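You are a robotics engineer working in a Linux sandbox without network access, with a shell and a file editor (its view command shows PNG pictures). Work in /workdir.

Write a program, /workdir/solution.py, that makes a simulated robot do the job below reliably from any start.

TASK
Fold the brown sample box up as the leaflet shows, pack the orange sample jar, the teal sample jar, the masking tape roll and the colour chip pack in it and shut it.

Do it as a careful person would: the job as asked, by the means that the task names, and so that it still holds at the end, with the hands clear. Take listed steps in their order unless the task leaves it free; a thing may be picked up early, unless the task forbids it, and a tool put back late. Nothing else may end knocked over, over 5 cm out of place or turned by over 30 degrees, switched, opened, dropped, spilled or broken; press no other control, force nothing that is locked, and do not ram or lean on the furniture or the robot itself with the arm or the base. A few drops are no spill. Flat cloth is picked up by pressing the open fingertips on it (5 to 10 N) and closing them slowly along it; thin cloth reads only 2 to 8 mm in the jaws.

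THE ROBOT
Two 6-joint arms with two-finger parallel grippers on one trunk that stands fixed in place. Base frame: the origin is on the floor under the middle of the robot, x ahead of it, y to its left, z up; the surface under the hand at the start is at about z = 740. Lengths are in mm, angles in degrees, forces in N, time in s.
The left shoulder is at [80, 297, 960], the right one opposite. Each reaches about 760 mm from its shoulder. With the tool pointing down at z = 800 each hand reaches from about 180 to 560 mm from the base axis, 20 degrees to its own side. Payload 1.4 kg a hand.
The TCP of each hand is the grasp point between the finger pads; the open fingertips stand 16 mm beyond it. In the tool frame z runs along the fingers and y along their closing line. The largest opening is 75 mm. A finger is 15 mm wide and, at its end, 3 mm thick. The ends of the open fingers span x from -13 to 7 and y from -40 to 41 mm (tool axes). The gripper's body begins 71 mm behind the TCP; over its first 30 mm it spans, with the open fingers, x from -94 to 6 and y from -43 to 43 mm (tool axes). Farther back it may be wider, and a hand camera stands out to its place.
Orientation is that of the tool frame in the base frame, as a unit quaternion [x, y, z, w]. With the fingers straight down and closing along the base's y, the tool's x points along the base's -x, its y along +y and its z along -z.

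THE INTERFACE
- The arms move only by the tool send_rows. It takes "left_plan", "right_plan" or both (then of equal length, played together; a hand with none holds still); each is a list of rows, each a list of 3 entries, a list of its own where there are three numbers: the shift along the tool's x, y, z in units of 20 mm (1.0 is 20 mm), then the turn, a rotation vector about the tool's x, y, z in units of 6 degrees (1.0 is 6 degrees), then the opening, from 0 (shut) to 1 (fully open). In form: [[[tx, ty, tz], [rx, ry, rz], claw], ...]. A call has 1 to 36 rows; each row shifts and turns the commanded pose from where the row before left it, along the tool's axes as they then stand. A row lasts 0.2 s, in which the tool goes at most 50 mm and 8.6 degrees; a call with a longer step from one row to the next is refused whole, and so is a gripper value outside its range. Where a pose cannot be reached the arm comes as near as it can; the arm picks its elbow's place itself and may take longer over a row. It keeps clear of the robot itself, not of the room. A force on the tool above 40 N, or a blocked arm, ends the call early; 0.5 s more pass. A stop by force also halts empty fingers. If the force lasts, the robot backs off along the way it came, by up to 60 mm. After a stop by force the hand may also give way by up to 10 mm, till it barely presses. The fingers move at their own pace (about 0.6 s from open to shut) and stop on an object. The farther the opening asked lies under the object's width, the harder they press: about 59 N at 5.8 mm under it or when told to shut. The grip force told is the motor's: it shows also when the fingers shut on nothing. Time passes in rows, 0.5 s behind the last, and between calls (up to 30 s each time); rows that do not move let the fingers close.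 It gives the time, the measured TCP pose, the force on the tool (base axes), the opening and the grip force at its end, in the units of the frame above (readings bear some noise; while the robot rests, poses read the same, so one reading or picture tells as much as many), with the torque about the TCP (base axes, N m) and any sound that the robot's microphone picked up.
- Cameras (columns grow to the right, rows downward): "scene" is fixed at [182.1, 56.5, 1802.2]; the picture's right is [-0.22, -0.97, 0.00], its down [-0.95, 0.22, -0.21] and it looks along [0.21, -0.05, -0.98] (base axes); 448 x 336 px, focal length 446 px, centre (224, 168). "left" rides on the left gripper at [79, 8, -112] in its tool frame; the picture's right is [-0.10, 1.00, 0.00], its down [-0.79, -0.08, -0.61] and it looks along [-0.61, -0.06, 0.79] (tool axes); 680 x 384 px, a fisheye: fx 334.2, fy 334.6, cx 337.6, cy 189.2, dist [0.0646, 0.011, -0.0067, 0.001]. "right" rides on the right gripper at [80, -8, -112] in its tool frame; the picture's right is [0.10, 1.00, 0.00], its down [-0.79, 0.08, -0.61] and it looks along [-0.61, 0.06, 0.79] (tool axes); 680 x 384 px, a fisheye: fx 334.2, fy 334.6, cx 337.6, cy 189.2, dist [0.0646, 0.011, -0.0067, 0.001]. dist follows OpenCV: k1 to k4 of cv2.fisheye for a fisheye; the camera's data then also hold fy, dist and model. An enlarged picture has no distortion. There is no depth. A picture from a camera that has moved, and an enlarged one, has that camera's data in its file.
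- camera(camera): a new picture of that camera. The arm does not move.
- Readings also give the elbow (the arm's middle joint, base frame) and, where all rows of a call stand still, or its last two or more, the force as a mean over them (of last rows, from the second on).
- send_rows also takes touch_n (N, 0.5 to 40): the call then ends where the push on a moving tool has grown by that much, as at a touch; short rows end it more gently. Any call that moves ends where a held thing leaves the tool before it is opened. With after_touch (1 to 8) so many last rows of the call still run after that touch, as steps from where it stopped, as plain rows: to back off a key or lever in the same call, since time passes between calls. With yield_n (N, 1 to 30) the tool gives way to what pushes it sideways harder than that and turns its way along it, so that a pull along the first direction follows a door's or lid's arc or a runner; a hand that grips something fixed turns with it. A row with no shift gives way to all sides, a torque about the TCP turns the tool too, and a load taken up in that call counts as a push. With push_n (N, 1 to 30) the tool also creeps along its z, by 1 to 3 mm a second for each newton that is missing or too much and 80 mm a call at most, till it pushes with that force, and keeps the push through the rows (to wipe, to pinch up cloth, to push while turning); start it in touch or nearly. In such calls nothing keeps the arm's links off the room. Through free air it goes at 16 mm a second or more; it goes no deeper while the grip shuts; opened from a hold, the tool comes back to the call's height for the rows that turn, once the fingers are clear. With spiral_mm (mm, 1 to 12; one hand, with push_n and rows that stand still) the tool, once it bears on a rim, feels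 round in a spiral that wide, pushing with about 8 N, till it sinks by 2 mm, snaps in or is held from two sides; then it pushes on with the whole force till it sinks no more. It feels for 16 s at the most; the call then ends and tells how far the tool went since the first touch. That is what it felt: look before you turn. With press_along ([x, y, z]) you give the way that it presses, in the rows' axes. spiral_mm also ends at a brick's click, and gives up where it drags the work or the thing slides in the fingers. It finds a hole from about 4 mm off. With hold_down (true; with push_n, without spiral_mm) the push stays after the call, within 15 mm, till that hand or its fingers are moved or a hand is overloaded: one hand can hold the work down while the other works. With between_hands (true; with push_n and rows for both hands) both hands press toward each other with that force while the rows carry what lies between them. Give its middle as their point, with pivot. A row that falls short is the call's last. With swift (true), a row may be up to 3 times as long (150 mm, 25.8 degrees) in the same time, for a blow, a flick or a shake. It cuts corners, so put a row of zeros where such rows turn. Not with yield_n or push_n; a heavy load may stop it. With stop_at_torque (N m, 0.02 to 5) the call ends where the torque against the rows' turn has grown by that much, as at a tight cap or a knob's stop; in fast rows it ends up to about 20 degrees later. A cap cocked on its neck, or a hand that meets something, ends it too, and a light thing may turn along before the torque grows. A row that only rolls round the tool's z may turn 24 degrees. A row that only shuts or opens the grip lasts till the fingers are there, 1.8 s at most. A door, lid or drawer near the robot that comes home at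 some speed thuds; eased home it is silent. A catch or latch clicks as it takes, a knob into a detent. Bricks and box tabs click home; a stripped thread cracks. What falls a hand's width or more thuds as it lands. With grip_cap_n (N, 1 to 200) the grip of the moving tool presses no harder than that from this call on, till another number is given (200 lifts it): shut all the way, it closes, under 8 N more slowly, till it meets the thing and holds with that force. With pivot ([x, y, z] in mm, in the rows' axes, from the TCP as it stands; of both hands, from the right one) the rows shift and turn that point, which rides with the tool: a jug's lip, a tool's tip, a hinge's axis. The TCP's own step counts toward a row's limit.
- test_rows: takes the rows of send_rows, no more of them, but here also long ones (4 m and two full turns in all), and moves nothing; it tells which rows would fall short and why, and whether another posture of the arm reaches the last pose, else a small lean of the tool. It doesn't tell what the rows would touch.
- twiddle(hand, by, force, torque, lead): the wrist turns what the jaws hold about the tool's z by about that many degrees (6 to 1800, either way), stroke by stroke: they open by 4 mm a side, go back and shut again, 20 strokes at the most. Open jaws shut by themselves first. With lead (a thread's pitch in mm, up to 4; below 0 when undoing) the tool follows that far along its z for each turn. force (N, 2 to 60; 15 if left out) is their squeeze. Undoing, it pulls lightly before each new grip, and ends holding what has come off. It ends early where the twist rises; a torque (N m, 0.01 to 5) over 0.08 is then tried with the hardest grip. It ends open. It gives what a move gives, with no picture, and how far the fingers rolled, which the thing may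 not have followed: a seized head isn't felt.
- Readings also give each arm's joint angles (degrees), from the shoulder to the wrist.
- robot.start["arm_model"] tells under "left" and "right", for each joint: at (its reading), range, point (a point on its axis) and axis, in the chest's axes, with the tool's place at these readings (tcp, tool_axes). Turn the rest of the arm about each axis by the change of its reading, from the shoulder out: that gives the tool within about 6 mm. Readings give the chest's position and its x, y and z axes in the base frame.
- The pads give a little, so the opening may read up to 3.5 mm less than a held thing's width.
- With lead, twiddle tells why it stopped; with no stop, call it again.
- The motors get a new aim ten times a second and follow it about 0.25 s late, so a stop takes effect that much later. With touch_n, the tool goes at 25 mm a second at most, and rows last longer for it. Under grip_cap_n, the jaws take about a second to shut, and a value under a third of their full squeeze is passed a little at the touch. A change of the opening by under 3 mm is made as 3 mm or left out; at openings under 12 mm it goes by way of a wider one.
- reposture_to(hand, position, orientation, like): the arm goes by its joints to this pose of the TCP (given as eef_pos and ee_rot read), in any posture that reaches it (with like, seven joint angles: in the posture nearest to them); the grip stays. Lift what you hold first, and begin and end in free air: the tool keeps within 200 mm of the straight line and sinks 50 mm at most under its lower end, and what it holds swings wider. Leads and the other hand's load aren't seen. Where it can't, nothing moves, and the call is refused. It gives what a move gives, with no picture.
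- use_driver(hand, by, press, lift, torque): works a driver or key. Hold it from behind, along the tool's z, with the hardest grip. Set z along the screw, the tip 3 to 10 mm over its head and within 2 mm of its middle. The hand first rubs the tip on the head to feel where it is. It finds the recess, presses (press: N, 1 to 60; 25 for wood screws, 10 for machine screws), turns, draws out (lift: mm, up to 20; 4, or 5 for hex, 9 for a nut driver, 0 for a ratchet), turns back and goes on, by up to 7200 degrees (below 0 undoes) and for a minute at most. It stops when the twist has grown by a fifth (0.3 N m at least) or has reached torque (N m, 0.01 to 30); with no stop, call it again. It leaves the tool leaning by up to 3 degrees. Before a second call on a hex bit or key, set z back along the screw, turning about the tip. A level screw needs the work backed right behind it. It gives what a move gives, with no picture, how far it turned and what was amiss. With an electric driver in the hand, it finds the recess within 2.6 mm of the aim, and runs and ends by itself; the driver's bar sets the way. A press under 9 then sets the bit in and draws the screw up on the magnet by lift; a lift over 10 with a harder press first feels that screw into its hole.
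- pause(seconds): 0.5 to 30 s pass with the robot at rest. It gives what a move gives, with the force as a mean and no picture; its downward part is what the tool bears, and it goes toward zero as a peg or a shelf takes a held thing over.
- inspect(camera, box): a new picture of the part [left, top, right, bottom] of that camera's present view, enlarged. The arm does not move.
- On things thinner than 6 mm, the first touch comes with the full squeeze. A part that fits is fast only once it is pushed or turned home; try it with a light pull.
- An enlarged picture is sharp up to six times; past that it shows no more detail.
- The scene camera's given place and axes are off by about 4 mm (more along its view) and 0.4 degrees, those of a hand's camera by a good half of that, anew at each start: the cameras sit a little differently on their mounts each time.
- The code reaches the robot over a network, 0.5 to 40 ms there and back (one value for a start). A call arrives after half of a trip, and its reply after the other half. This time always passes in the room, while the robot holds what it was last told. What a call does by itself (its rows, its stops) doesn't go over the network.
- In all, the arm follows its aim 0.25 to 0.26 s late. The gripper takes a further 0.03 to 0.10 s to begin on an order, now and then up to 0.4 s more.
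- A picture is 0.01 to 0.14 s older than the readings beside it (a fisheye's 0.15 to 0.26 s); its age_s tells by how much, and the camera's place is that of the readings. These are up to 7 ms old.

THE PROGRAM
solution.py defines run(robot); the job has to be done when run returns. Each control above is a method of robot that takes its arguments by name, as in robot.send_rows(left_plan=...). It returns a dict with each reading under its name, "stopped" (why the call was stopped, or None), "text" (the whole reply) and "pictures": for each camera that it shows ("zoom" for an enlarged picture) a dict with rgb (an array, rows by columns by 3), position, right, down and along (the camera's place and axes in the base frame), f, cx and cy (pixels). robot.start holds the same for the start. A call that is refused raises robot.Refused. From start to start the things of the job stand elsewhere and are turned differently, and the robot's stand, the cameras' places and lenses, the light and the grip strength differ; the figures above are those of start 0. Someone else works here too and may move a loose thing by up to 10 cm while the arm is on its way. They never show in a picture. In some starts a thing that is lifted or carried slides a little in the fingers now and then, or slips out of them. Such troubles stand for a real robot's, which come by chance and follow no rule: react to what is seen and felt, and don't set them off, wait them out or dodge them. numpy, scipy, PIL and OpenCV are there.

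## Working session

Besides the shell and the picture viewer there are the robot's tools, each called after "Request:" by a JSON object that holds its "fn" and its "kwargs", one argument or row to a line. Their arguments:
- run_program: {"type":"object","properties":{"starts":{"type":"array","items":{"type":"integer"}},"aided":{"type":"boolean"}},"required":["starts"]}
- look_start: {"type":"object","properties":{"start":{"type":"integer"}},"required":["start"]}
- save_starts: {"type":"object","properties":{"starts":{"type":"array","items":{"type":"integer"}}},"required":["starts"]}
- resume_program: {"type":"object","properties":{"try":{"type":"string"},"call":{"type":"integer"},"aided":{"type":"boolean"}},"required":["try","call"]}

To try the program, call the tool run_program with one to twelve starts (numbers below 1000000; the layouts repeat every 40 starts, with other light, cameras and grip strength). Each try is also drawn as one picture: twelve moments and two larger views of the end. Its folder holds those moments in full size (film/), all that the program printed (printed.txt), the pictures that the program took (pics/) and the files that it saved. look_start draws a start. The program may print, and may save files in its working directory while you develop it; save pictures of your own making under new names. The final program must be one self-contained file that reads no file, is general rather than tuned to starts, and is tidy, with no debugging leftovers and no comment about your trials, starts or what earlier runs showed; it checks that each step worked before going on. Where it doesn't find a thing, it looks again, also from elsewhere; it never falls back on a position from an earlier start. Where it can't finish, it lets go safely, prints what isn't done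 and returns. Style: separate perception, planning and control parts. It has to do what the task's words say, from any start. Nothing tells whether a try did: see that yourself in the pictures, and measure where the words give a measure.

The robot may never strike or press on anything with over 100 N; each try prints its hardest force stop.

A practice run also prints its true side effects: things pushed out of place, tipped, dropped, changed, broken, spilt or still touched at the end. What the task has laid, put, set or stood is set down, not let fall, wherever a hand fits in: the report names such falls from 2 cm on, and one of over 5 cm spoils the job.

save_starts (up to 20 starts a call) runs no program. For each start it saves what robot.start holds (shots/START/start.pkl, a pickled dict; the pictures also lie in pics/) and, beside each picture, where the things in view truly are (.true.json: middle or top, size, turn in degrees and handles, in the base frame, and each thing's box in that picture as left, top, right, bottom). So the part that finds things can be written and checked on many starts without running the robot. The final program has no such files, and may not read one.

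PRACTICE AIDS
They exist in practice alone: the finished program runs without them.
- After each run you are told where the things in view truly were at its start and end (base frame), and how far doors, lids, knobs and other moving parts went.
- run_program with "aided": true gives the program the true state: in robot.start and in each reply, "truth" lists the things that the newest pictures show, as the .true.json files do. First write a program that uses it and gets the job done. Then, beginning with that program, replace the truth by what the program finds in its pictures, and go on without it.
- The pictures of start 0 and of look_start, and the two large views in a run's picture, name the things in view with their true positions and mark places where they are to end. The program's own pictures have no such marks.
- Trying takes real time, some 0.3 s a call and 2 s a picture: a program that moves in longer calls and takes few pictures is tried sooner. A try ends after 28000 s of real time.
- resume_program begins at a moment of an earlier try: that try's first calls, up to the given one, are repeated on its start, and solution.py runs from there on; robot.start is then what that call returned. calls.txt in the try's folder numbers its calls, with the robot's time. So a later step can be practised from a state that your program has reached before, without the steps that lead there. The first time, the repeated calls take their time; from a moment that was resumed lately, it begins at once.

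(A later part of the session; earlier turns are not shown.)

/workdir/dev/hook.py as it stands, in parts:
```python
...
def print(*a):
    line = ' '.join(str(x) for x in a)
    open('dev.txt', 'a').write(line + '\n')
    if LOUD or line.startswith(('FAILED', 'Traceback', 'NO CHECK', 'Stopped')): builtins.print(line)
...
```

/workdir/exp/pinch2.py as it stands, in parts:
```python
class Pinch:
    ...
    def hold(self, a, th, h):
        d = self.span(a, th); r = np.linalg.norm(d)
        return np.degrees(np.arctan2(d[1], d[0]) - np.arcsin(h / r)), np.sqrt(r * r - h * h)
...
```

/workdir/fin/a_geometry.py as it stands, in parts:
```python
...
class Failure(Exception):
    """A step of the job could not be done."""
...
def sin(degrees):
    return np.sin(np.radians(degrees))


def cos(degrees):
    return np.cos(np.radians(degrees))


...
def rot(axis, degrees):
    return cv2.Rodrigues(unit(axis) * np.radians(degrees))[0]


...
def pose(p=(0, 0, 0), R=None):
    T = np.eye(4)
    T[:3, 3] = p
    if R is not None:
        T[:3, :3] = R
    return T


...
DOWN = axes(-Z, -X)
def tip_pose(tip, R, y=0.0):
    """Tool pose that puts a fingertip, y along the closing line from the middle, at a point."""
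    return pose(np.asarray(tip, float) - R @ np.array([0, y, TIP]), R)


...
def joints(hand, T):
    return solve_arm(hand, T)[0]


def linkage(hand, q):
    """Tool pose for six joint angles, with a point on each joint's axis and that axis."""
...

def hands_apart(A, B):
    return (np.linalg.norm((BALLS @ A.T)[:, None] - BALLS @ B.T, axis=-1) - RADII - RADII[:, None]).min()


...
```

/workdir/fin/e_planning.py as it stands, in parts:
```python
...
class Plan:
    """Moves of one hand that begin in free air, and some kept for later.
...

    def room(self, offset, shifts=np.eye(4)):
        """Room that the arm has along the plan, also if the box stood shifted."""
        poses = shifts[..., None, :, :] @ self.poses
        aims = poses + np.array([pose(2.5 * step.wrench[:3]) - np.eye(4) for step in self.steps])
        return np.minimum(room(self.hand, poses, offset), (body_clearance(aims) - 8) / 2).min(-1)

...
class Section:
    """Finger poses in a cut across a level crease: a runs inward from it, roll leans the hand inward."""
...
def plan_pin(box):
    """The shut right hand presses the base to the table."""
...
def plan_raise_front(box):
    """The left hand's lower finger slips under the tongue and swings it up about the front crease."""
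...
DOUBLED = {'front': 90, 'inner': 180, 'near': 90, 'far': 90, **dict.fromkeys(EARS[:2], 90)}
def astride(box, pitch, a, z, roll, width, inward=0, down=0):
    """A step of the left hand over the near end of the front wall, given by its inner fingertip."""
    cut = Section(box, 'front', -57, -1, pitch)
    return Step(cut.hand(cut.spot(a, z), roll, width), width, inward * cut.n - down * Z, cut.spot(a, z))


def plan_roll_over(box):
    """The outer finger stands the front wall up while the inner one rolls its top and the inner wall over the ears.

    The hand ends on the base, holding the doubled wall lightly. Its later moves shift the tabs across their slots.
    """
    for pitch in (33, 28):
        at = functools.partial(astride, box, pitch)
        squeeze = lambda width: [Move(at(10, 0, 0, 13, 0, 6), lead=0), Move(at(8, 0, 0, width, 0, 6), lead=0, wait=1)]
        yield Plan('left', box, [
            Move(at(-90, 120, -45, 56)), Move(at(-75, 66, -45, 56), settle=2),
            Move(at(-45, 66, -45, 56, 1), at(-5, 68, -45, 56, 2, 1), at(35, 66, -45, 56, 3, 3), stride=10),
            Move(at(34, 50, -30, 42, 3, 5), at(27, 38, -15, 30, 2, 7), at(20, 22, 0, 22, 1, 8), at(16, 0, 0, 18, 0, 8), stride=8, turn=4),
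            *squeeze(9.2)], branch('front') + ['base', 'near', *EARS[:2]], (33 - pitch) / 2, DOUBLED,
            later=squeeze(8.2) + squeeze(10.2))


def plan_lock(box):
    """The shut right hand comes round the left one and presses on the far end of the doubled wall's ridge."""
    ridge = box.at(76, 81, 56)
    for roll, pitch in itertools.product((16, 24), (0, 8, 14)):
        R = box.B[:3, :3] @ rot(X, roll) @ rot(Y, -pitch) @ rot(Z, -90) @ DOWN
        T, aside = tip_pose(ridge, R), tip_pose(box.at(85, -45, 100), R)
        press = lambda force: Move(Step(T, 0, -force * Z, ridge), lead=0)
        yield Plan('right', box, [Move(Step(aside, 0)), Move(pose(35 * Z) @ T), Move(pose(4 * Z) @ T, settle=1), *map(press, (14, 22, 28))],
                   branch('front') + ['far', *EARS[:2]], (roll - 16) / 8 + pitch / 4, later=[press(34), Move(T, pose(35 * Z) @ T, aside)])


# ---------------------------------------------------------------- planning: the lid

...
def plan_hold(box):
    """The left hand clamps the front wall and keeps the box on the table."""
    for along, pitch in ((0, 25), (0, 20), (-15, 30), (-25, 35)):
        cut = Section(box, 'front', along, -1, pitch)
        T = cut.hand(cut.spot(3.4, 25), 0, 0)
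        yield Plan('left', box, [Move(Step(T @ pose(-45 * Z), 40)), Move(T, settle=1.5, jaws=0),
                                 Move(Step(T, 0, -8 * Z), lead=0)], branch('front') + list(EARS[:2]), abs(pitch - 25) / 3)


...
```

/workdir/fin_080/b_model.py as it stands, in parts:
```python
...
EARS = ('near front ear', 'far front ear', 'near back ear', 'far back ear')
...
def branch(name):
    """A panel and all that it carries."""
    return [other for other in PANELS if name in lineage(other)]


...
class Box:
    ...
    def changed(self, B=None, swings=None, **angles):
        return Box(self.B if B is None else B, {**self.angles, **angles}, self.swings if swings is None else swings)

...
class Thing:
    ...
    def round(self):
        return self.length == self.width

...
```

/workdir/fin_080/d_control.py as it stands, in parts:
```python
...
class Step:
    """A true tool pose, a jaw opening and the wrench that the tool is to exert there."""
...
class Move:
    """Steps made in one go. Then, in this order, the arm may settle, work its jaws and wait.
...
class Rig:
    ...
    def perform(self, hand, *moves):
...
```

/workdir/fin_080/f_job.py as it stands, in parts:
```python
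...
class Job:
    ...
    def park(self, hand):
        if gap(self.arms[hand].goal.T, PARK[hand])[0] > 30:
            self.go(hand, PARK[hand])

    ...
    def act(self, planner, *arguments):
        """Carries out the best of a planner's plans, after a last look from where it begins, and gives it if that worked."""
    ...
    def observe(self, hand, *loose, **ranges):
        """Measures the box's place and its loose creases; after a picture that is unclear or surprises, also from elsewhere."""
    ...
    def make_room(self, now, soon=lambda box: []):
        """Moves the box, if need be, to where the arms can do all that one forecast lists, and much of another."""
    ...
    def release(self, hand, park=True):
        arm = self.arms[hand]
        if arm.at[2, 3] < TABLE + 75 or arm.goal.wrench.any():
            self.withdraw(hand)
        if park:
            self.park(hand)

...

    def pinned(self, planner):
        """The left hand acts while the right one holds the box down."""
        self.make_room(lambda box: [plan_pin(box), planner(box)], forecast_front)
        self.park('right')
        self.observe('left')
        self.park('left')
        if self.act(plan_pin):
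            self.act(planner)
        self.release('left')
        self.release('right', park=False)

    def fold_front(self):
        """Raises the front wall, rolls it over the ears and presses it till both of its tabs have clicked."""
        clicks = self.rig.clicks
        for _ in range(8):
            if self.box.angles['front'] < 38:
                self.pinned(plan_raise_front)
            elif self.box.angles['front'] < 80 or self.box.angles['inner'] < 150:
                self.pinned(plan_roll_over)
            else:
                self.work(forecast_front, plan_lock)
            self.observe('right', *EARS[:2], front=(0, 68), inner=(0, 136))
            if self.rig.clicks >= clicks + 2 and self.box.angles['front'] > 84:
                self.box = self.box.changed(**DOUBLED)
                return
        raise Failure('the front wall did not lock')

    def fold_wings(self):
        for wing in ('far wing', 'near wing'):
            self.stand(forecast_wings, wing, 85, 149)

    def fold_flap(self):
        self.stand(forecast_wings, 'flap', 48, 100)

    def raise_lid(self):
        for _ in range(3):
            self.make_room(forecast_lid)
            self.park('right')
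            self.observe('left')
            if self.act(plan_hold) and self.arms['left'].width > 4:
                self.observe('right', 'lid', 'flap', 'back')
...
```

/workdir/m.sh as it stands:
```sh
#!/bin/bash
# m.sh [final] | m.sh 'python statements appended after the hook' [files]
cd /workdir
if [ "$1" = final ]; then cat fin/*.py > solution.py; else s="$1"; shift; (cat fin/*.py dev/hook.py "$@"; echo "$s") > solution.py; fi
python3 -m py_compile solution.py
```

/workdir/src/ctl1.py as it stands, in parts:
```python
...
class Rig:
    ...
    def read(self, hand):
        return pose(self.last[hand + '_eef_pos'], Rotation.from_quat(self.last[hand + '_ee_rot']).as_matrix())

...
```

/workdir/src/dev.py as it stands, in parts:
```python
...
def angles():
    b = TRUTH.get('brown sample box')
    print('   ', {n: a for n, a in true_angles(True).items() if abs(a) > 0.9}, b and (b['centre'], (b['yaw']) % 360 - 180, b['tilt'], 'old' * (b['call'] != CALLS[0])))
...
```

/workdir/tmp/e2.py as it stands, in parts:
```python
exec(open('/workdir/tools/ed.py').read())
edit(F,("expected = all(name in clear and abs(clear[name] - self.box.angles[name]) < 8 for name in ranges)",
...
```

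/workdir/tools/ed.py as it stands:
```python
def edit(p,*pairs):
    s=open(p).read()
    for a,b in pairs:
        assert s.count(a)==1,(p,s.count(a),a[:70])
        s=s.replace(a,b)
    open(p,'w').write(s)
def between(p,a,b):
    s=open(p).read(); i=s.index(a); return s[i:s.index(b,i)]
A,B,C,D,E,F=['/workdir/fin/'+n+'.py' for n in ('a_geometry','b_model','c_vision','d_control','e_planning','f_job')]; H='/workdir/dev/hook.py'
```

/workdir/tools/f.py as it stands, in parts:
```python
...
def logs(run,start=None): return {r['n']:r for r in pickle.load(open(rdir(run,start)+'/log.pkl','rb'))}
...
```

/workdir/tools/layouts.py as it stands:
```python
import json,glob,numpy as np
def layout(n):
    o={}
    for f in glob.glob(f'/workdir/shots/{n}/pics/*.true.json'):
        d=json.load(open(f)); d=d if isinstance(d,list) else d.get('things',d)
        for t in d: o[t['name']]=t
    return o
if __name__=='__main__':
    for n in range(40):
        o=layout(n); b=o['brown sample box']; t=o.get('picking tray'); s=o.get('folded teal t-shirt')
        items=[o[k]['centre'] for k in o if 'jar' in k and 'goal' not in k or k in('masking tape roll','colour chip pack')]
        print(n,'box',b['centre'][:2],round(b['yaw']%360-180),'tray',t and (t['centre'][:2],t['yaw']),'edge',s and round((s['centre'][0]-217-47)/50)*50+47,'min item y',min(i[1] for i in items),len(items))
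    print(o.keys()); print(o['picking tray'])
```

```bash
cd /workdir && cat > /tmp/e1.py <<'EOF'
exec(open('tools/ed.py').read())
s=open(E).read()
a=s.index('def plan_roll_over(box):'); b=s.index('# ---------------------------------------------------------------- planning: the lid')
s=s[:a]+'''def plan_roll_over(box):
    """The outer finger stands the front wall up while the inner one rolls its top and the inner wall over the ears.

    The hand ends on the base with the doubled wall between its pads. Its later moves loosen and renew that hold.
    """
    for pitch in (33, 28):
        at = functools.partial(astride, box, pitch)
        loosen, *holds = (Move(at(3.4 + width / 2, 0, 0, width, 0, 6), lead=0, wait=1) for width in (13.5, 9.2, 8.2, 10.2))
        yield Plan('left', box, [
            Move(at(-90, 120, -45, 56)), Move(at(-75, 66, -45, 56), settle=2),
            Move(at(-45, 66, -45, 56, 1), at(-5, 68, -45, 56, 2, 1), at(35, 66, -45, 56, 3, 3), stride=10),
            Move(at(34, 50, -30, 42, 3, 5), at(27, 38, -15, 30, 2, 7), at(20, 22, 0, 22, 1, 8), at(16, 0, 0, 18, 0, 8), stride=8, turn=4),
            loosen, holds[0]], branch('front') + ['base', 'near', *EARS[:2]], (33 - pitch) / 2, DOUBLED, later=[loosen, *holds])


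def plan_lock(box):
    """The shut right hand comes round the left one onto the far end of the doubled wall. Its later moves press hard."""
    ridge = box.at(76, 81, 56)
    for roll, pitch in itertools.product((16, 24), (0, 8, 14)):
        R = box.B[:3, :3] @ rot(X, roll) @ rot(Y, -pitch) @ rot(Z, -90) @ DOWN
        T = tip_pose(ridge, R)
        ease, *presses = (Move(Step(T, 0, -force * Z, ridge), lead=0) for force in (10, 32, 35, 37))
        yield Plan('right', box, [Move(Step(tip_pose(box.at(85, -45, 100), R), 0)), Move(pose(35 * Z) @ T), Move(pose(4 * Z) @ T, settle=1), ease],
                   branch('front') + ['far', *EARS[:2]], (roll - 16) / 8 + pitch / 4, later=[ease, *presses])


'''+s[b:]
open(E,'w').write(s)
s=open(F).read()
a=s.index('    def pinned(self, planner):'); b=s.index('    def fold_wings(self):')
s=s[:a]+'''    def pinned(self, planner):
        """The left hand acts while the right one holds the box down."""
        self.park('right')
        self.observe('left')
        self.park('left')
        return self.act(plan_pin) and self.act(planner)

    def press_home(self, held):
        """The right hand presses the doubled wall down. If the left one holds it, that lets it slide into the slots."""
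        self.release('right', park=False)
        lock = self.act(plan_lock)
        with contextlib.suppress(Stopped):
            for index in range(1, 4) if lock else ():
                if held:
                    self.rig.perform('left', held.later[index])
                self.rig.perform('right', lock.later[index])
                if held:
                    self.rig.perform('left', held.later[0])
                if self.rig.clicks >= 2:
                    break
                self.rig.perform('right', lock.later[0])

    def fold_front(self):
        """Raises the front wall, rolls it over the ears and presses it till both of its tabs have clicked."""
        for _ in range(7):
            if self.box.angles['front'] < 38:
                self.make_room(lambda box: [plan_pin(box), plan_raise_front(box)], forecast_front)
                self.pinned(plan_raise_front)
            elif self.box.angles['front'] < 80 or self.box.angles['inner'] < 150:
                self.make_room(forecast_front)
                held = self.pinned(plan_roll_over)
                if held:
                    self.press_home(held)
            else:
                self.make_room(lambda box: [plan_lock(box)])
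                self.press_home(None)
            self.release('left')
            self.release('right', park=False)
            self.observe('right', *EARS[:2], front=(0, 68), inner=(0, 136))
            if self.rig.clicks >= 2 and self.box.angles['front'] > 84:
                self.box = self.box.changed(**DOUBLED)
                return
        raise Failure('the front wall did not lock')

'''+s[b:]
open(F,'w').write(s)
s=open(A).read()
a=s.index('def hands_apart'); b=s.index('def room(')
open(A,'w').write(s[:a]+s[b:])
EOF
python3 /tmp/e1.py; ./m.sh "STOP=None"; cp -r fin fin_085; cat tools/d.sh
```

```text
#!/bin/bash
# d.sh run start [from-call] : compact dev log
awk -v a=${3:-0} '{n=$1; if($1=="!!"||$1=="**")n=$2; if($1=="==")n=$3; sub(/-.*/,"",n); if(n+0>=a || n !~ /^[0-9]/) print}' /workdir/runs/$1_*start$2/dev.txt | sed -e 's/\. / /g; s/\.\]/]/g; s/  */ /g; s/\[ /[/g; s/ (the readings.*//; s/the force on the tool passed its limit/force/; s/the held thing left the tool/heldleft/; s/hand out of reach, approached as far as the arm can/REACH/; s/stopped in row/row/; s/ hand)/)/' | cut -c1-${W:-150}
```

```bash
cd /workdir && grep -h "leant" -r runs/0[5-8]*/printed.txt runs/0[5-8]*/calls.txt 2>/dev/null | head -3; W=150 tools/d.sh 079 2 722 | head -24; cat tools/f.py | head -30; sed -n 1,165p fin/b_model.py
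```

```text
   !! 731 the left forearm leant on something, up to 8 N
   !! 734 the left forearm leant on something, up to 7 N
== CK 722 t 1394 next raise_lid real 525
726 see 0.97 [414 -137 -5] err [-5 -3 1] 
726-736 hold room 45 cost 0 al 0.95/190 [0.5 1.7 -3.2 -0.3] 
739 see 0.96 [413 -139 -5] err [-6 -5 1] lid -1/0 flap 61/60 back 1/-0
739-753 lift_lid room 11 cost 5 al 0.97/192 [1.2 -3.4 -8.5 -0.4] 
756 see 0.86 [414 -146 -6] err [-4 -9 0] back 29/-0 lid -0/-0 flap 67/60
 !! 762 the left forearm leant on something, up to 9 N
 !! 763 the left forearm leant on something, up to 9 N
 !! 764 the left forearm leant on something, up to 7 N
756-764 push_lid room 23 cost 2 al 0.80/79 [-0.9 2.1 -0.2 -0.1] 
771 see 0.96 [426 -131 -4] err [-2 -3 -0] back 41/42 lid 7/6 flap 57/56
== CK 772 t 1509 next pack real 688
776 thing orange 0.97 [418 254] [-9.4 3 ] 0 uv [-38 384]
776 thing teal s 0.99 [413 179] [-8.9 4 ] 0 uv [-37 308]
776 thing maskin 0.57 [508 245] [-9.4 3 ] 0 uv [52 381]
776 thing colour 1.03 [502 173] [-10.4 6 ] 0 uv [52 309]
779 thing maskin 0.57 [508 245] [-9.4 3 ] 0 uv [52 381]
782 thing maskin 0.16 [363 -70] [-153.8 -312.2] 0 uv [-68 56]
785 thing maskin 1.00 [513 247] [-4.1 4.9] 0 uv [58 376]
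788 thing maskin 0.99 [508 247] [-8.9 4.7] 0 uv [53 375]
789-802 carry [410 -60 -5] room 36 cost 0 al 0.94/127 [-0.4 -3.7 -0.8 -0.5] 
805 see 0.94 [411 -71 -6] err [-2 -4 -0] near 89/90 far 91/89
809 thing orange 0.77 [416 254] [-10.7 3.2] 0 uv [-31 323]
816 did left rating 11 tilt 20 w 38.9
import pickle,sys,glob,json,time
for _f in sorted(glob.glob('/workdir/fin/*.py')): exec(open(_f).read())
np.set_printoptions(precision=1,suppress=True,linewidth=200)
_s=open('/workdir/tools/v.py').read(); exec(_s[_s.index('def load'):])
_s=open('/workdir/tools/layouts.py').read(); exec(_s[:_s.index('if __name__')])
_h=open('/workdir/dev/hook.py').read(); exec(_h[_h.index('def freeze'):_h.index('def checkpoint')])
def rdir(run,start): return glob.glob(f'/workdir/runs/{run}_*{start}')[0] if start is not None else glob.glob(f'/workdir/runs/{run}_*')[0]
def logs(run,start=None): return {r['n']:r for r in pickle.load(open(rdir(run,start)+'/log.pkl','rb'))}
def fits(run,start=None):
    out=[]; view=None
    for f in pickle.load(open(rdir(run,start)+'/fits.pkl','rb')):
        view=thaw(f['view'],None,{}) or view
        out.append(dict(f,view=view,args=thaw(f['args'],None,{}),fit=thaw(f['fit'],None,{})))
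    return out
def ckjob(run,start=None,i=-1):
    f=sorted(glob.glob(rdir(run,start)+'/ck_*.pkl'),key=lambda f:float(f.split('ck_')[1].split('_')[0]))[i]
    return thaw(pickle.load(open(f,'rb'))[0],None,{})
def trace(run,start,a,b,name,hand='right',along=0):
    L=logs(run,start); box=[f for f in fits(run,start) if f['n']<=a][-1]['fit'].box; box=box.changed(box_pose(*box.place))
    cut=Section(box,name,along,1)
    for n in range(a+1,b+1):
        r=L[n]; x=r['arms'][hand]; o=''
        if x['force'] is None: continue
        for T in (x['at'],x['goal']):
            inner=np.sign(T[:3,1]@cut.n); t=apply(T,[0,inner*x['width']/2,16])-cut.spot(0)
            o+=' a%6.1f z%6.1f k%5.1f roll%6.1f yaw%5.1f |'%(t@cut.n,t[2],t@cut.k,bearing(-T[2,2],-T[:3,2]@cut.n),np.degrees(np.arcsin(T[:3,1]@cut.k)))
        F=np.array(x['force']); g=re.search(hand+r'_finger_force: ([\d.]+)',r['text'])[1]
        print(n,r['control'][:5],o,'w%5.1f g%5s'%(x['width'],g),'F n%4.0f k%4.0f z%4.0f'%(F@cut.n,F@cut.k,F[2]),'STOP'*('stopped in' in r['text']))


# ---------------------------------------------------------------- model of the box
# The blank's frame: u across it, v toward the front wall, z = 0 in the middle of the card.
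# Parts on the side of negative u, toward the robot, are called near.

CARD = 3.0


def mirrored(half):
    return half + [(-u, v) for u, v in half[::-1]]


def build_panels():
    """name -> (parent, point on the crease, crease axis, outline)."""
    panels = {
        'base': (None, None, None, mirrored([(91.5, -86.6), (91.5, 86.6)])),
        'front': ('base', (0, 86.6), X, mirrored([(91.5, 86.6), (93.3, 93), (93.3, 139.6)])),
        'top': ('front', (0, 139.6), X, mirrored([(89.3, 139.6), (89.0, 146.4)])),
        'inner': ('top', (0, 146.4), X, mirrored([(89.0, 146.4), (86.2, 198.2)])),
        'back': ('base', (0, -86.6), -X, mirrored([(91.8, -139.3), (91.8, -86.6)])),
        'lid': ('back', (0, -139.3), -X, mirrored([(88, -302.5), (88, -139.3)])),
        'flap': ('lid', (0, -302.5), -X, mirrored([(70.8, -348.2), (82.5, -302.5)])),
    }
    side = [(91.5, -84), (145, -84), (145, 84), (91.5, 84)]
    wing = [(87.1, -296.3), (132.2, -279.3), (132.2, -197), (124, -179.7), (114.8, -164.3), (105.8, -154.5),
            (96.7, -148.3), (87.1, -146.7)]
    ear = [(95.2, 83.3), (143.3, 83.3), (143.3, 123.5), (133.4, 143.6), (95.2, 143.6)]
    for name, s in (('far', 1), ('near', -1)):
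        panels[name] = ('base', (91.5 * s, 0), -s * Y, [(s * u, v) for u, v in side][::s])
        panels[name + ' wing'] = ('lid', (87.1 * s, 0), -s * Y, [(s * u, v) for u, v in wing][::s])
        for end, t in (('front', 1), ('back', -1)):
            panels[f'{name} {end} ear'] = (name, (0, 83.3 * t), t * X, [(s * u, t * v) for u, v in ear][::s * t])
    return panels


def panel_planes(outline):
    """Outward normals and offsets of the planes that bound a panel."""
    corners = np.c_[outline, np.zeros(len(outline))]
    normals = unit(np.cross(np.roll(corners, -1, 0) - corners, Z))
    return np.r_[normals, [Z, -Z]], np.r_[(normals * corners).sum(1), CARD / 2, CARD / 2]


PANELS = build_panels()
HINGES = list(PANELS)[1:]
EARS = ('near front ear', 'far front ear', 'near back ear', 'far back ear')
PLANES = {name: panel_planes(panel[3]) for name, panel in PANELS.items()}


def lineage(name):
    """A panel and all that carry it."""
    return [name] + lineage(PANELS[name][0]) if name else []


def branch(name):
    """A panel and all that it carries."""
    return [other for other in PANELS if name in lineage(other)]


def rest_angle(held):
    """Where a crease springs back to after it was held at an angle."""
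    return 0.68 * (held - 16)


def box_pose(x, y, turn):
    return pose([x, y, TABLE + CARD / 2], rot(Z, turn))


class Box:
    """Where the blank lies and how far each crease is folded. The inner wall's angle includes that of the narrow top.

    `swings` lists other angles that creases may have sprung to unseen; the hands keep clear of those too.
    """

    def __init__(self, B, angles=(), swings=()):
        self.B, self.angles, self.swings = B, {**dict.fromkeys(HINGES, 0.0), **dict(angles)}, swings

    def changed(self, B=None, swings=None, **angles):
        return Box(self.B if B is None else B, {**self.angles, **angles}, self.swings if swings is None else swings)

    @property
    def place(self):
        return self.B[0, 3], self.B[1, 3], bearing(*self.B[:2, 0])

    def at(self, u, v, z=0.0):
        return apply(self.B, [u, v, z])

    def poses(self):
        poses, top = {'base': self.B}, max(0, 0.49 * (self.angles['inner'] - 20))
        angles = {**self.angles, 'top': top, 'inner': self.angles['inner'] - top}
        for name in HINGES:
            parent, point, axis, _ = PANELS[name]
            poses[name] = poses[parent] @ about(np.array([*point, 0.0]), axis, angles[name])
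        return poses

    def crease(self, name, along=0.0):
        parent, point, axis, _ = PANELS[name]
        P = self.poses()[parent]
        return apply(P, np.array([*point, 0.0]) + along * np.abs(axis)), P[:3, :3] @ axis

    def carried(self, name, T, **angles):
        """Where a pose that rides on a panel goes when creases turn to new angles."""
        return self.changed(**angles).poses()[name] @ inv(self.poses()[name]) @ T

    def corners(self):
        return np.concatenate([apply(P, np.c_[PANELS[name][3], np.zeros(len(PANELS[name][3]))])
                               for name, P in self.poses().items()])

    def flap_tip(self):
        """The free edge of the tuck flap in the box's frame."""
        return apply(inv(self.B) @ self.poses()['flap'], [0, PANELS['flap'][3][0][1], 0])

    def is_shut(self):
        _, v, z = self.flap_tip()
        return v < 81 and z < 13

    def clearance(self, points, skip=()):
        """About how far the nearest of some points is from the card."""
        nearest = min((self.changed(swings=(), **swing).clearance(points, skip) for swing in self.swings), default=np.inf)
        for name, P in self.poses().items():
            if name not in skip:
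                normals, offsets = PLANES[name]
                nearest = min(nearest, (apply(inv(P), points) @ normals.T - offsets).max(-1).min())
        return nearest


class Thing:
    """A thing to be packed: its size, its spot in the box, the paints of its top, and its pose once it has been seen."""

    def __init__(self, name, length, width, height, spot, pattern):
        self.name, self.length, self.width, self.height = name, length, width, height
        self.spot, self.pattern, self.T = spot, pattern, None

    @property
    def round(self):
        return self.length == self.width

    def placed(self, T):
        other = copy.copy(self)
        other.T = T
        return other

    def clearance(self, points):
        a, b, z = np.moveaxis(apply(inv(self.T), points), -1, 0)
        aside = np.hypot(a, b) - self.width / 2 if self.round else np.maximum(abs(a) - self.length / 2, abs(b) - self.width / 2)
        return np.maximum(aside, z - self.height).min()

    def lies_in(self, box):
        """Whether it lies in the box, out of the way of the wings and the tuck flap."""
        T = inv(box.B) @ self.T
        half = self.width / 2 if self.round else abs(T[:2, :2]) @ [self.length / 2, self.width / 2]
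        return bool(np.all(T[:2, 3] - half > [-84, -82]) and np.all(T[:2, 3] + half < [84, 68]))


def things_to_pack():
    """A pattern lists paints with their weights and the rings (radii) or bars (middle, length, width) that they fill."""
    orange = [('orange', 1, (-1, 18.5)), ('orange', -1, (21, 27)), ('teal', -0.6, (21, 27))]
    teal = [('teal', 1, (-1, 18.5)), ('teal', -1, (21, 27)), ('teal', -0.6, (27, 35))]
    roll = [('cream', 1, (15, 25)), ('cream', -0.6, (-1, 11)), ('cream', -0.4, (29, 34))]
    bars = [part for paint, middle in (('teal', -23), ('yellow', -13), ('pink', -3))
            for part in ((paint, 0.36, (middle, 7, 25)), (paint, -0.6, (17, 28, 34)), (paint, -0.3, (-32, 4, 34)))]
    return [Thing('orange sample jar', 39, 39, 30, (10, -44), orange),
            Thing('teal sample jar', 39, 39, 30, (-48, -44), teal),
            Thing('masking tape roll', 53, 53, 19, (40, 26), roll),
            Thing('colour chip pack', 64, 36, 18, (-38, 24), bars)]
```

```bash
cd /workdir && cat > tmp/a.py <<'EOF'
exec(open('tools/f.py').read())
L=logs('079',2)
for n in (729,730,731,732,733,734,735,761,762,763,764):
    r=L[n]; x=r['arms']['left']; q=joints('left',x['at']); P=linkage('left',q)[1]
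    print(n,r['control'],'tcp',x['at'][:3,3].round(),'q',q.round(),'elbow',P[2].round(),'j4',P[3].round(),'j5',P[4].round(),'F',x['force'],'leant' in r['text'], 'R',r['arms']['right']['at'][:3,3].round())
print([l for l in L[731]['text'].split('\n') if 'leant' in l])
EOF
python3 tmp/a.py; grep -l leant runs/*/dev.txt; grep -h leant runs/067*/dev.txt runs/07*/dev.txt | cut -c1-100 | head -20
```

```text
729 camera tcp [396. -52. 822.] q [ 49.  44.  80.  37. 107.  41.] elbow [ 195.  147. 1149.] j4 [ 351.  -31. 1061.] j5 [366. -49. 991.] F None False R [ 248. -517. 1021.]
730 send_rows tcp [395. -51. 818.] q [ 49.  44.  81.  37. 107.  41.] elbow [ 195.  146. 1149.] j4 [ 350.  -31. 1058.] j5 [366. -48. 988.] F [0.7, -0.6, 2.1] False R [ 248. -517. 1021.]
731 send_rows tcp [412. -51. 779.] q [ 47.  51.  79.  32. 107.  39.] elbow [ 212.  135. 1128.] j4 [ 365.  -32. 1018.] j5 [382. -50. 948.] F [-5.1, 4.2, 1.3] False R [ 248. -517. 1022.]
732 send_rows tcp [417. -52. 781.] q [ 47.  51.  78.  32. 106.  39.] elbow [ 213.  136. 1127.] j4 [ 369.  -31. 1020.] j5 [386. -49. 950.] F [-4.8, 4.3, 1.2] False R [ 248. -517. 1022.]
733 send_rows tcp [417. -55. 781.] q [ 47.  51.  78.  31. 106.  39.] elbow [ 213.  135. 1127.] j4 [ 368.  -32. 1020.] j5 [385. -51. 950.] F [1.4, -0.7, 1.2] False R [ 248. -517. 1022.]
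734 send_rows tcp [416. -52. 778.] q [ 47.  51.  79.  31. 106.  39.] elbow [ 213.  136. 1127.] j4 [ 368.  -31. 1017.] j5 [385. -49. 948.] F [2.4, -2.3, 1.1] False R [ 248. -517. 1022.]
735 send_rows tcp [415. -51. 778.] q [ 47.  51.  79.  31. 106.  39.] elbow [ 213.  136. 1127.] j4 [ 368.  -31. 1017.] j5 [385. -48. 947.] F [0.6, 0.0, 1.5] False R [ 248. -517. 1022.]
761 send_rows tcp [414. -54. 777.] q [ 47.  51.  79.  31. 106.  39.] elbow [ 213.  135. 1126.] j4 [ 367.  -32. 1016.] j5 [383. -50. 946.] F [0.5, 0.3, 8.3] False R [ 374. -404.  834.]
762 send_rows tcp [420. -48. 777.] q [ 46.  51.  79.  31. 106.  39.] elbow [ 215.  138. 1126.] j4 [ 372.  -26. 1016.] j5 [389. -44. 946.] F [0.7, 0.4, 6.0] True R [ 412. -187.  926.]
763 pause tcp [420. -47. 777.] q [ 46.  51.  79.  31. 106.  39.] elbow [ 216.  138. 1126.] j4 [ 372.  -26. 1016.] j5 [390. -44. 946.] F [0.8, 0.5, 6.6] True R [ 413. -186.  925.]
764 send_rows tcp [420. -47. 777.] q [ 46.  51.  79.  31. 106.  39.] elbow [ 215.  138. 1127.] j4 [ 371.  -26. 1016.] j5 [389. -44. 946.] F [-0.3, 3.4, 6.4] True R [ 376. -429.  936.]
[]
runs/079_start2/dev.txt
   !! 762 the left forearm leant on something, up to 9 N
   !! 763 the left forearm leant on something, up to 9 N
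   !! 764 the left forearm leant on something, up to 7 N
```

```bash
cd /workdir && cat > /tmp/e1.py <<'EOF'
exec(open('tools/ed.py').read())
edit(E,('''    cut = Section(box, 'front', -57, -1, pitch)
    return Step(''','''    cut = Section(box, 'front', 53 * sin(pitch) / cos(pitch) - 80, -1, pitch)
    return Step('''),
('''    for along, pitch in ((0, 25), (0, 20), (-15, 30), (-25, 35)):
''','''    for along, pitch in ((-52, 33), (-58, 27), (-40, 38)):
'''),
("abs(pitch - 25) / 3)","abs(pitch - 33) / 3)"))
EOF
python3 /tmp/e1.py; ./m.sh "STOP=None"
```

```text
(no output)
```

Request:
{"fn": "run_program", "kwargs": {
  "starts": [0,5,26,33],
  "aided": true
}}

```text
start 0: the program ran to its end; ended at 1826 s after 923 calls; force stops 0; side effects: duster was pushed out of place; picture: runs/085_start0/film.png
truly, at the start (base frame, mm): brown sample box middle [478.0, -85.0, 741.0], turned -155.0 degrees; orange sample jar middle [434.0, 301.0, 759.0], turned -90.0 degrees; brown sample box inside top [479.0, -87.0, 743.0], turned -155.0 degrees; teal sample jar middle [434.0, 225.0, 759.0], turned -90.0 degrees; masking tape roll middle [524.0, 299.0, 753.0], turned -180.0 degrees; colour chip pack middle [524.0, 223.0, 753.0], turned -90.0 degrees; brown sample box right front ear middle [324.0, -32.0, 741.0], turned to 0.0 degrees (shut 90.0, open 0.0); brown sample box right side middle [371.0, -135.0, 741.0], turned to -0.0 degrees (shut 90.0, open 0.0); brown sample box wall top middle [418.0, 45.0, 741.0], turned to 0.0 degrees (shut 90.0, open 0.0); brown sample box front wall middle [431.0, 18.0, 741.0], turned to 0.0 degrees (shut 90.0, open 0.0); brown sample box inner wall middle [406.0, 72.0, 741.0], turned to 0.0 degrees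 (shut 90.0, open 0.0); picking tray middle [482.0, 263.0, 747.0], turned -90.0 degrees; folded teal t-shirt middle [414.0, 478.0, 792.0], turned -90.0 degrees; folded teal t-shirt middle [427.0, 477.0, 771.0], turned -89.0 degrees; folded teal t-shirt middle [418.0, 480.0, 750.0], turned -91.0 degrees; brown sample box right back ear middle [418.0, -237.0, 741.0], turned to -0.0 degrees (shut 90.0, open 0.0)
truly, at the end (base frame, mm): brown sample box middle [396.0, -170.0, 742.0], turned 178.0 degrees; orange sample jar middle [434.0, 301.0, 759.0], turned -90.0 degrees; brown sample box inside top [396.0, -171.0, 744.0], turned 178.0 degrees; teal sample jar middle [434.0, 225.0, 759.0], turned -90.0 degrees; masking tape roll middle [524.0, 299.0, 753.0], turned -180.0 degrees; colour chip pack middle [524.0, 223.0, 753.0], turned -90.0 degrees; folded teal t-shirt middle [414.0, 478.0, 792.0], turned -90.0 degrees; mini roller sleeve middle [267.0, -621.0, 770.0], turned 180.0 degrees; stencil brush middle [267.0, -679.0, 781.0], turned 180.0 degrees; folded teal t-shirt middle [427.0, 477.0, 771.0], turned -89.0 degrees; sanding block middle [357.0, -575.0, 758.0], turned -90.0 degrees; brown sample box right lid wing middle [293.0, -391.0, 761.0], turned to 71.1 degrees (shut 90.0, open 0.0); folded teal t-shirt middle [418.0, 480.0, 750.0], turned -91.0 degrees; brown sample box lid flap middle [383.0, -494.0, 742.0], turned to 0.9 degrees (shut 90.0, open 0.0); brown sample box lid middle [387.0, -391.0, 742.0], turned to 2.0 degrees (shut 90.0, open 0.0); pink tape roll middle [267.0, -746.0, 749.0], turned 180.0 degrees
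truly, parts that move: brown sample box right front ear turns from 90 (shut) to 0 (open) degrees: 0 at the start, -54.5 to 143.5 on the way, 89.6 at the end; brown sample box right side turns from 90 (shut) to 0 (open) degrees: -0 at the start, -0 to 153.6 on the way, 90.9 at the end; brown sample box wall top turns from 90 (shut) to 0 (open) degrees: 0 at the start, -0.3 to 97.5 on the way, 93.6 at the end; brown sample box front wall turns from 90 (shut) to 0 (open) degrees: 0 at the start, -0.3 to 90.7 on the way, 89.5 at the end; brown sample box inner wall turns from 90 (shut) to 0 (open) degrees: 0 at the start, 0 to 108.6 on the way, 85.6 at the end; brown sample box right back ear turns from 90 (shut) to 0 (open) degrees: -0 at the start, -54.5 to 146.5 on the way, 84 at the end; brown sample box back wall turns from 90 (shut) to 0 (open) degrees: -0 at the start, -2.9 to 0.6 on the way, -2.7 at the end; brown sample box lid turns from 90 (shut) to 0 (open) degrees: 0 at the start, -0.1 to 2.2 on the way, 2 at the end
FAILED in fold_wings the near wing panel would not stay up

start 5: the program ran to its end; ended at 1200 s after 616 calls; force stops 2, the hardest at 40 N; side effects: none; picture: runs/085_start5/film.png
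truly, at the start (base frame, mm): brown sample box middle [521.0, -169.0, 741.0], turned 167.0 degrees; orange sample jar middle [526.0, 232.0, 759.0], turned -85.0 degrees; brown sample box inside top [521.0, -171.0, 743.0], turned 167.0 degrees; teal sample jar middle [533.0, 156.0, 759.0], turned -85.0 degrees; masking tape roll middle [616.0, 238.0, 753.0], turned -175.0 degrees; colour chip pack middle [623.0, 162.0, 753.0], turned -85.0 degrees; brown sample box right side middle [406.0, -142.0, 741.0], turned to 0.0 degrees (shut 90.0, open 0.0); brown sample box right front ear middle [432.0, -32.0, 741.0], turned to -0.0 degrees (shut 90.0, open 0.0); brown sample box right back ear middle [380.0, -251.0, 741.0], turned to 0.0 degrees (shut 90.0, open 0.0); folded teal t-shirt middle [564.0, 428.0, 792.0], turned -90.0 degrees; brown sample box right lid wing middle [365.0, -363.0, 741.0], turned to 0.0 degrees (shut 90.0, open 0.0); brown sample box front wall middle [547.0, -59.0, 741.0], turned to -0.0 degrees (shut 90.0, open 0.0); brown sample box back wall middle [495.0, -279.0, 741.0], turned to -0.0 degrees (shut 90.0, open 0.0); folded teal t-shirt middle [577.0, 427.0, 771.0], turned -89.0 degrees; brown sample box wall top middle [554.0, -30.0, 741.0], turned to -0.0 degrees (shut 90.0, open 0.0); folded teal t-shirt middle [568.0, 430.0, 750.0], turned -91.0 degrees
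truly, at the end (base frame, mm): brown sample box middle [471.0, -186.0, 742.0], turned 178.0 degrees; orange sample jar middle [526.0, 232.0, 759.0], turned -85.0 degrees; brown sample box inside top [471.0, -188.0, 743.0], turned 178.0 degrees; teal sample jar middle [533.0, 156.0, 759.0], turned -85.0 degrees; masking tape roll middle [616.0, 238.0, 753.0], turned -175.0 degrees; colour chip pack middle [623.0, 162.0, 753.0], turned -85.0 degrees; brown sample box right lid wing middle [357.0, -407.0, 742.0], turned to 0.5 degrees (shut 90.0, open 0.0); mini roller sleeve middle [417.0, -671.0, 770.0], turned -180.0 degrees; brown sample box lid flap middle [462.0, -511.0, 742.0], turned to 0.0 degrees (shut 90.0, open 0.0); stencil brush middle [417.0, -729.0, 781.0], turned -180.0 degrees; folded teal t-shirt middle [564.0, 428.0, 792.0], turned -90.0 degrees; brown sample box lid middle [465.0, -407.0, 741.0], turned to 0.0 degrees (shut 90.0, open 0.0); sanding block middle [507.0, -625.0, 758.0], turned -90.0 degrees; folded teal t-shirt middle [577.0, 427.0, 771.0], turned -89.0 degrees; brown sample box right back ear middle [406.0, -269.0, 768.0], turned to 87.2 degrees (shut 90.0, open 0.0); folded teal t-shirt middle [568.0, 430.0, 750.0], turned -91.0 degrees
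truly, parts that move: brown sample box right side turns from 90 (shut) to 0 (open) degrees: 0 at the start, 0 to 144.6 on the way, 89.8 at the end; brown sample box right front ear turns from 90 (shut) to 0 (open) degrees: -0 at the start, -23.1 to 142.2 on the way, 89.6 at the end; brown sample box right back ear turns from 90 (shut) to 0 (open) degrees: 0 at the start, -23.1 to 147.2 on the way, 87.2 at the end; brown sample box right lid wing turns from 90 (shut) to 0 (open) degrees: 0 at the start, 0 to 0.5 on the way, 0.5 at the end; brown sample box front wall turns from 90 (shut) to 0 (open) degrees: -0 at the start, -0.2 to 91.4 on the way, 89.5 at the end; brown sample box back wall turns from 90 (shut) to 0 (open) degrees: -0 at the start, -1.3 to 0.6 on the way, -0 at the end; brown sample box wall top turns from 90 (shut) to 0 (open) degrees: -0 at the start, -0.3 to 94.8 on the way, 93.4 at the end; brown sample box lid turns from 90 (shut) to 0 (open) degrees: 0 at the start, -0.2 to 0.1 on the way, 0 at the end
FAILED in fold_front the left hand is caught

start 26: the program ran to its end; ended at 2671 s after 1104 calls; force stops 1, the hardest at 40 N; side effects: none; picture: runs/085_start26/film.png
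truly, at the start (base frame, mm): brown sample box middle [404.0, -240.0, 741.0], turned 172.0 degrees; orange sample jar middle [439.0, 96.0, 759.0], turned -90.0 degrees; brown sample box inside top [403.0, -242.0, 743.0], turned 172.0 degrees; teal sample jar middle [438.0, 20.0, 759.0], turned -90.0 degrees; masking tape roll middle [529.0, 93.0, 753.0], turned 180.0 degrees; colour chip pack middle [528.0, 17.0, 753.0], turned -90.0 degrees; brown sample box right side middle [287.0, -224.0, 741.0], turned to 0.0 degrees (shut 90.0, open 0.0); brown sample box right front ear middle [302.0, -113.0, 741.0], turned to -0.0 degrees (shut 90.0, open 0.0); folded teal t-shirt middle [464.0, 328.0, 792.0], turned -90.0 degrees; brown sample box front wall middle [419.0, -128.0, 741.0], turned to -0.0 degrees (shut 90.0, open 0.0); brown sample box right back ear middle [272.0, -336.0, 741.0], turned to 0.0 degrees (shut 90.0, open 0.0); brown sample box wall top middle [423.0, -99.0, 741.0], turned to -0.0 degrees (shut 90.0, open 0.0); folded teal t-shirt middle [477.0, 327.0, 771.0], turned -89.0 degrees; brown sample box inner wall middle [427.0, -69.0, 741.0], turned to -0.0 degrees (shut 90.0, open 0.0); folded teal t-shirt middle [468.0, 330.0, 750.0], turned -91.0 degrees; brown sample box back wall middle [388.0, -353.0, 741.0], turned to -0.0 degrees (shut 90.0, open 0.0)
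truly, at the end (base frame, mm): brown sample box middle [477.0, -229.0, 741.0], turned 167.0 degrees; orange sample jar middle [439.0, 96.0, 759.0], turned -90.0 degrees; brown sample box inside top [477.0, -231.0, 743.0], turned 167.0 degrees; teal sample jar middle [438.0, 20.0, 759.0], turned -90.0 degrees; masking tape roll middle [529.0, 93.0, 753.0], turned 180.0 degrees; colour chip pack middle [528.0, 17.0, 753.0], turned -90.0 degrees; brown sample box lid flap middle [427.0, -451.0, 922.0], turned to 55.6 degrees (shut 90.0, open 0.0); brown sample box right lid wing middle [356.0, -372.0, 855.0], turned to 92.4 degrees (shut 90.0, open 0.0); brown sample box lid middle [437.0, -404.0, 839.0], turned to 7.9 degrees (shut 90.0, open 0.0); brown sample box left lid wing middle [525.0, -411.0, 855.0], turned to 89.1 degrees (shut 90.0, open 0.0); folded teal t-shirt middle [464.0, 328.0, 792.0], turned -90.0 degrees; folded teal t-shirt middle [477.0, 327.0, 771.0], turned -89.0 degrees; folded teal t-shirt middle [468.0, 330.0, 750.0], turned -91.0 degrees; brown sample box right back ear middle [398.0, -298.0, 768.0], turned to 87.2 degrees (shut 90.0, open 0.0); mini roller sleeve middle [317.0, -771.0, 770.0], turned 180.0 degrees; sanding block middle [407.0, -725.0, 758.0], turned -90.0 degrees
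truly, parts that move: brown sample box right side turns from 90 (shut) to 0 (open) degrees: 0 at the start, 0 to 150.4 on the way, 89.8 at the end; brown sample box right front ear turns from 90 (shut) to 0 (open) degrees: -0 at the start, -42.9 to 147.3 on the way, 89.6 at the end; brown sample box front wall turns from 90 (shut) to 0 (open) degrees: -0 at the start, -0.2 to 90.8 on the way, 89.5 at the end; brown sample box right back ear turns from 90 (shut) to 0 (open) degrees: 0 at the start, -42.8 to 146.7 on the way, 87.2 at the end; brown sample box wall top turns from 90 (shut) to 0 (open) degrees: -0 at the start, -1 to 96.9 on the way, 92.9 at the end; brown sample box inner wall turns from 90 (shut) to 0 (open) degrees: -0 at the start, -0 to 106.3 on the way, 86.4 at the end; brown sample box back wall turns from 90 (shut) to 0 (open) degrees: -0 at the start, -1.4 to 41.4 on the way, 41.4 at the end; brown sample box right lid wing turns from 90 (shut) to 0 (open) degrees: 0 at the start, 0 to 154.6 on the way, 92.4 at the end
FAILED in pack the orange sample jar could not be put in the box

start 33: the program ran to its end; ended at 2859 s after 1412 calls; force stops 4, the hardest at 47 N; side effects: none; picture: runs/085_start33/film.png
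truly, at the start (base frame, mm): brown sample box middle [386.0, -114.0, 741.0], turned -167.0 degrees; orange sample jar middle [391.0, 246.0, 759.0], turned -73.0 degrees; brown sample box inside top [387.0, -116.0, 743.0], turned -167.0 degrees; teal sample jar middle [412.0, 173.0, 759.0], turned -73.0 degrees; masking tape roll middle [477.0, 270.0, 753.0], turned -163.0 degrees; colour chip pack middle [499.0, 197.0, 753.0], turned -73.0 degrees; brown sample box right front ear middle [245.0, -32.0, 741.0], turned to -0.0 degrees (shut 90.0, open 0.0); brown sample box right side middle [271.0, -142.0, 741.0], turned to -0.0 degrees (shut 90.0, open 0.0); folded teal t-shirt middle [414.0, 478.0, 792.0], turned -90.0 degrees; brown sample box front wall middle [360.0, -4.0, 741.0], turned to -0.0 degrees (shut 90.0, open 0.0); brown sample box wall top middle [353.0, 25.0, 741.0], turned to 0.0 degrees (shut 90.0, open 0.0); folded teal t-shirt middle [427.0, 477.0, 771.0], turned -89.0 degrees; brown sample box inner wall middle [346.0, 54.0, 741.0], turned to 0.0 degrees (shut 90.0, open 0.0); folded teal t-shirt middle [418.0, 480.0, 750.0], turned -91.0 degrees; brown sample box right back ear middle [298.0, -251.0, 741.0], turned to 0.0 degrees (shut 90.0, open 0.0); brown sample box back wall middle [413.0, -224.0, 741.0], turned to -0.0 degrees (shut 90.0, open 0.0)
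truly, at the end (base frame, mm): brown sample box middle [478.0, -70.0, 741.0], turned -159.0 degrees; orange sample jar middle [503.0, -102.0, 758.0], turned -111.0 degrees; brown sample box inside top [479.0, -71.0, 743.0], turned -159.0 degrees; teal sample jar middle [440.0, -125.0, 758.0], turned 168.0 degrees; masking tape roll middle [491.0, -19.0, 752.0], turned 43.0 degrees; colour chip pack middle [424.0, -53.0, 752.0], turned -104.0 degrees; folded teal t-shirt middle [414.0, 478.0, 792.0], turned -90.0 degrees; mini roller sleeve middle [267.0, -621.0, 770.0], turned -180.0 degrees; folded teal t-shirt middle [427.0, 477.0, 771.0], turned -89.0 degrees; stencil brush middle [267.0, -679.0, 781.0], turned -180.0 degrees; sanding block middle [357.0, -575.0, 758.0], turned -90.0 degrees; folded teal t-shirt middle [418.0, 480.0, 750.0], turned -91.0 degrees; pink tape roll middle [267.0, -746.0, 749.0], turned -180.0 degrees; picking tray middle [423.0, 254.0, 747.0], turned -90.0 degrees; brown sample box right lid wing middle [451.0, -241.0, 843.0], turned to 91.6 degrees (shut 90.0, open 0.0); green tape roll middle [267.0, -829.0, 749.0], turned -180.0 degrees
truly, parts that move: brown sample box right front ear turns from 90 (shut) to 0 (open) degrees: -0 at the start, -41.4 to 145.3 on the way, 89.6 at the end; brown sample box right side turns from 90 (shut) to 0 (open) degrees: -0 at the start, -0 to 150.3 on the way, 89.6 at the end; brown sample box front wall turns from 90 (shut) to 0 (open) degrees: -0 at the start, -0.4 to 90.9 on the way, 89.5 at the end; brown sample box wall top turns from 90 (shut) to 0 (open) degrees: 0 at the start, -0.7 to 97.5 on the way, 92.7 at the end; brown sample box inner wall turns from 90 (shut) to 0 (open) degrees: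 0 at the start, 0 to 107.5 on the way, 86.5 at the end; brown sample box right back ear turns from 90 (shut) to 0 (open) degrees: 0 at the start, -41.4 to 145.3 on the way, 86.2 at the end; brown sample box back wall turns from 90 (shut) to 0 (open) degrees: -0 at the start, -1.6 to 90.5 on the way, 16.2 at the end; brown sample box right lid wing turns from 90 (shut) to 0 (open) degrees: 0 at the start, 0 to 156.8 on the way, 91.6 at the end
FAILED in shut the lid would not stay shut
```

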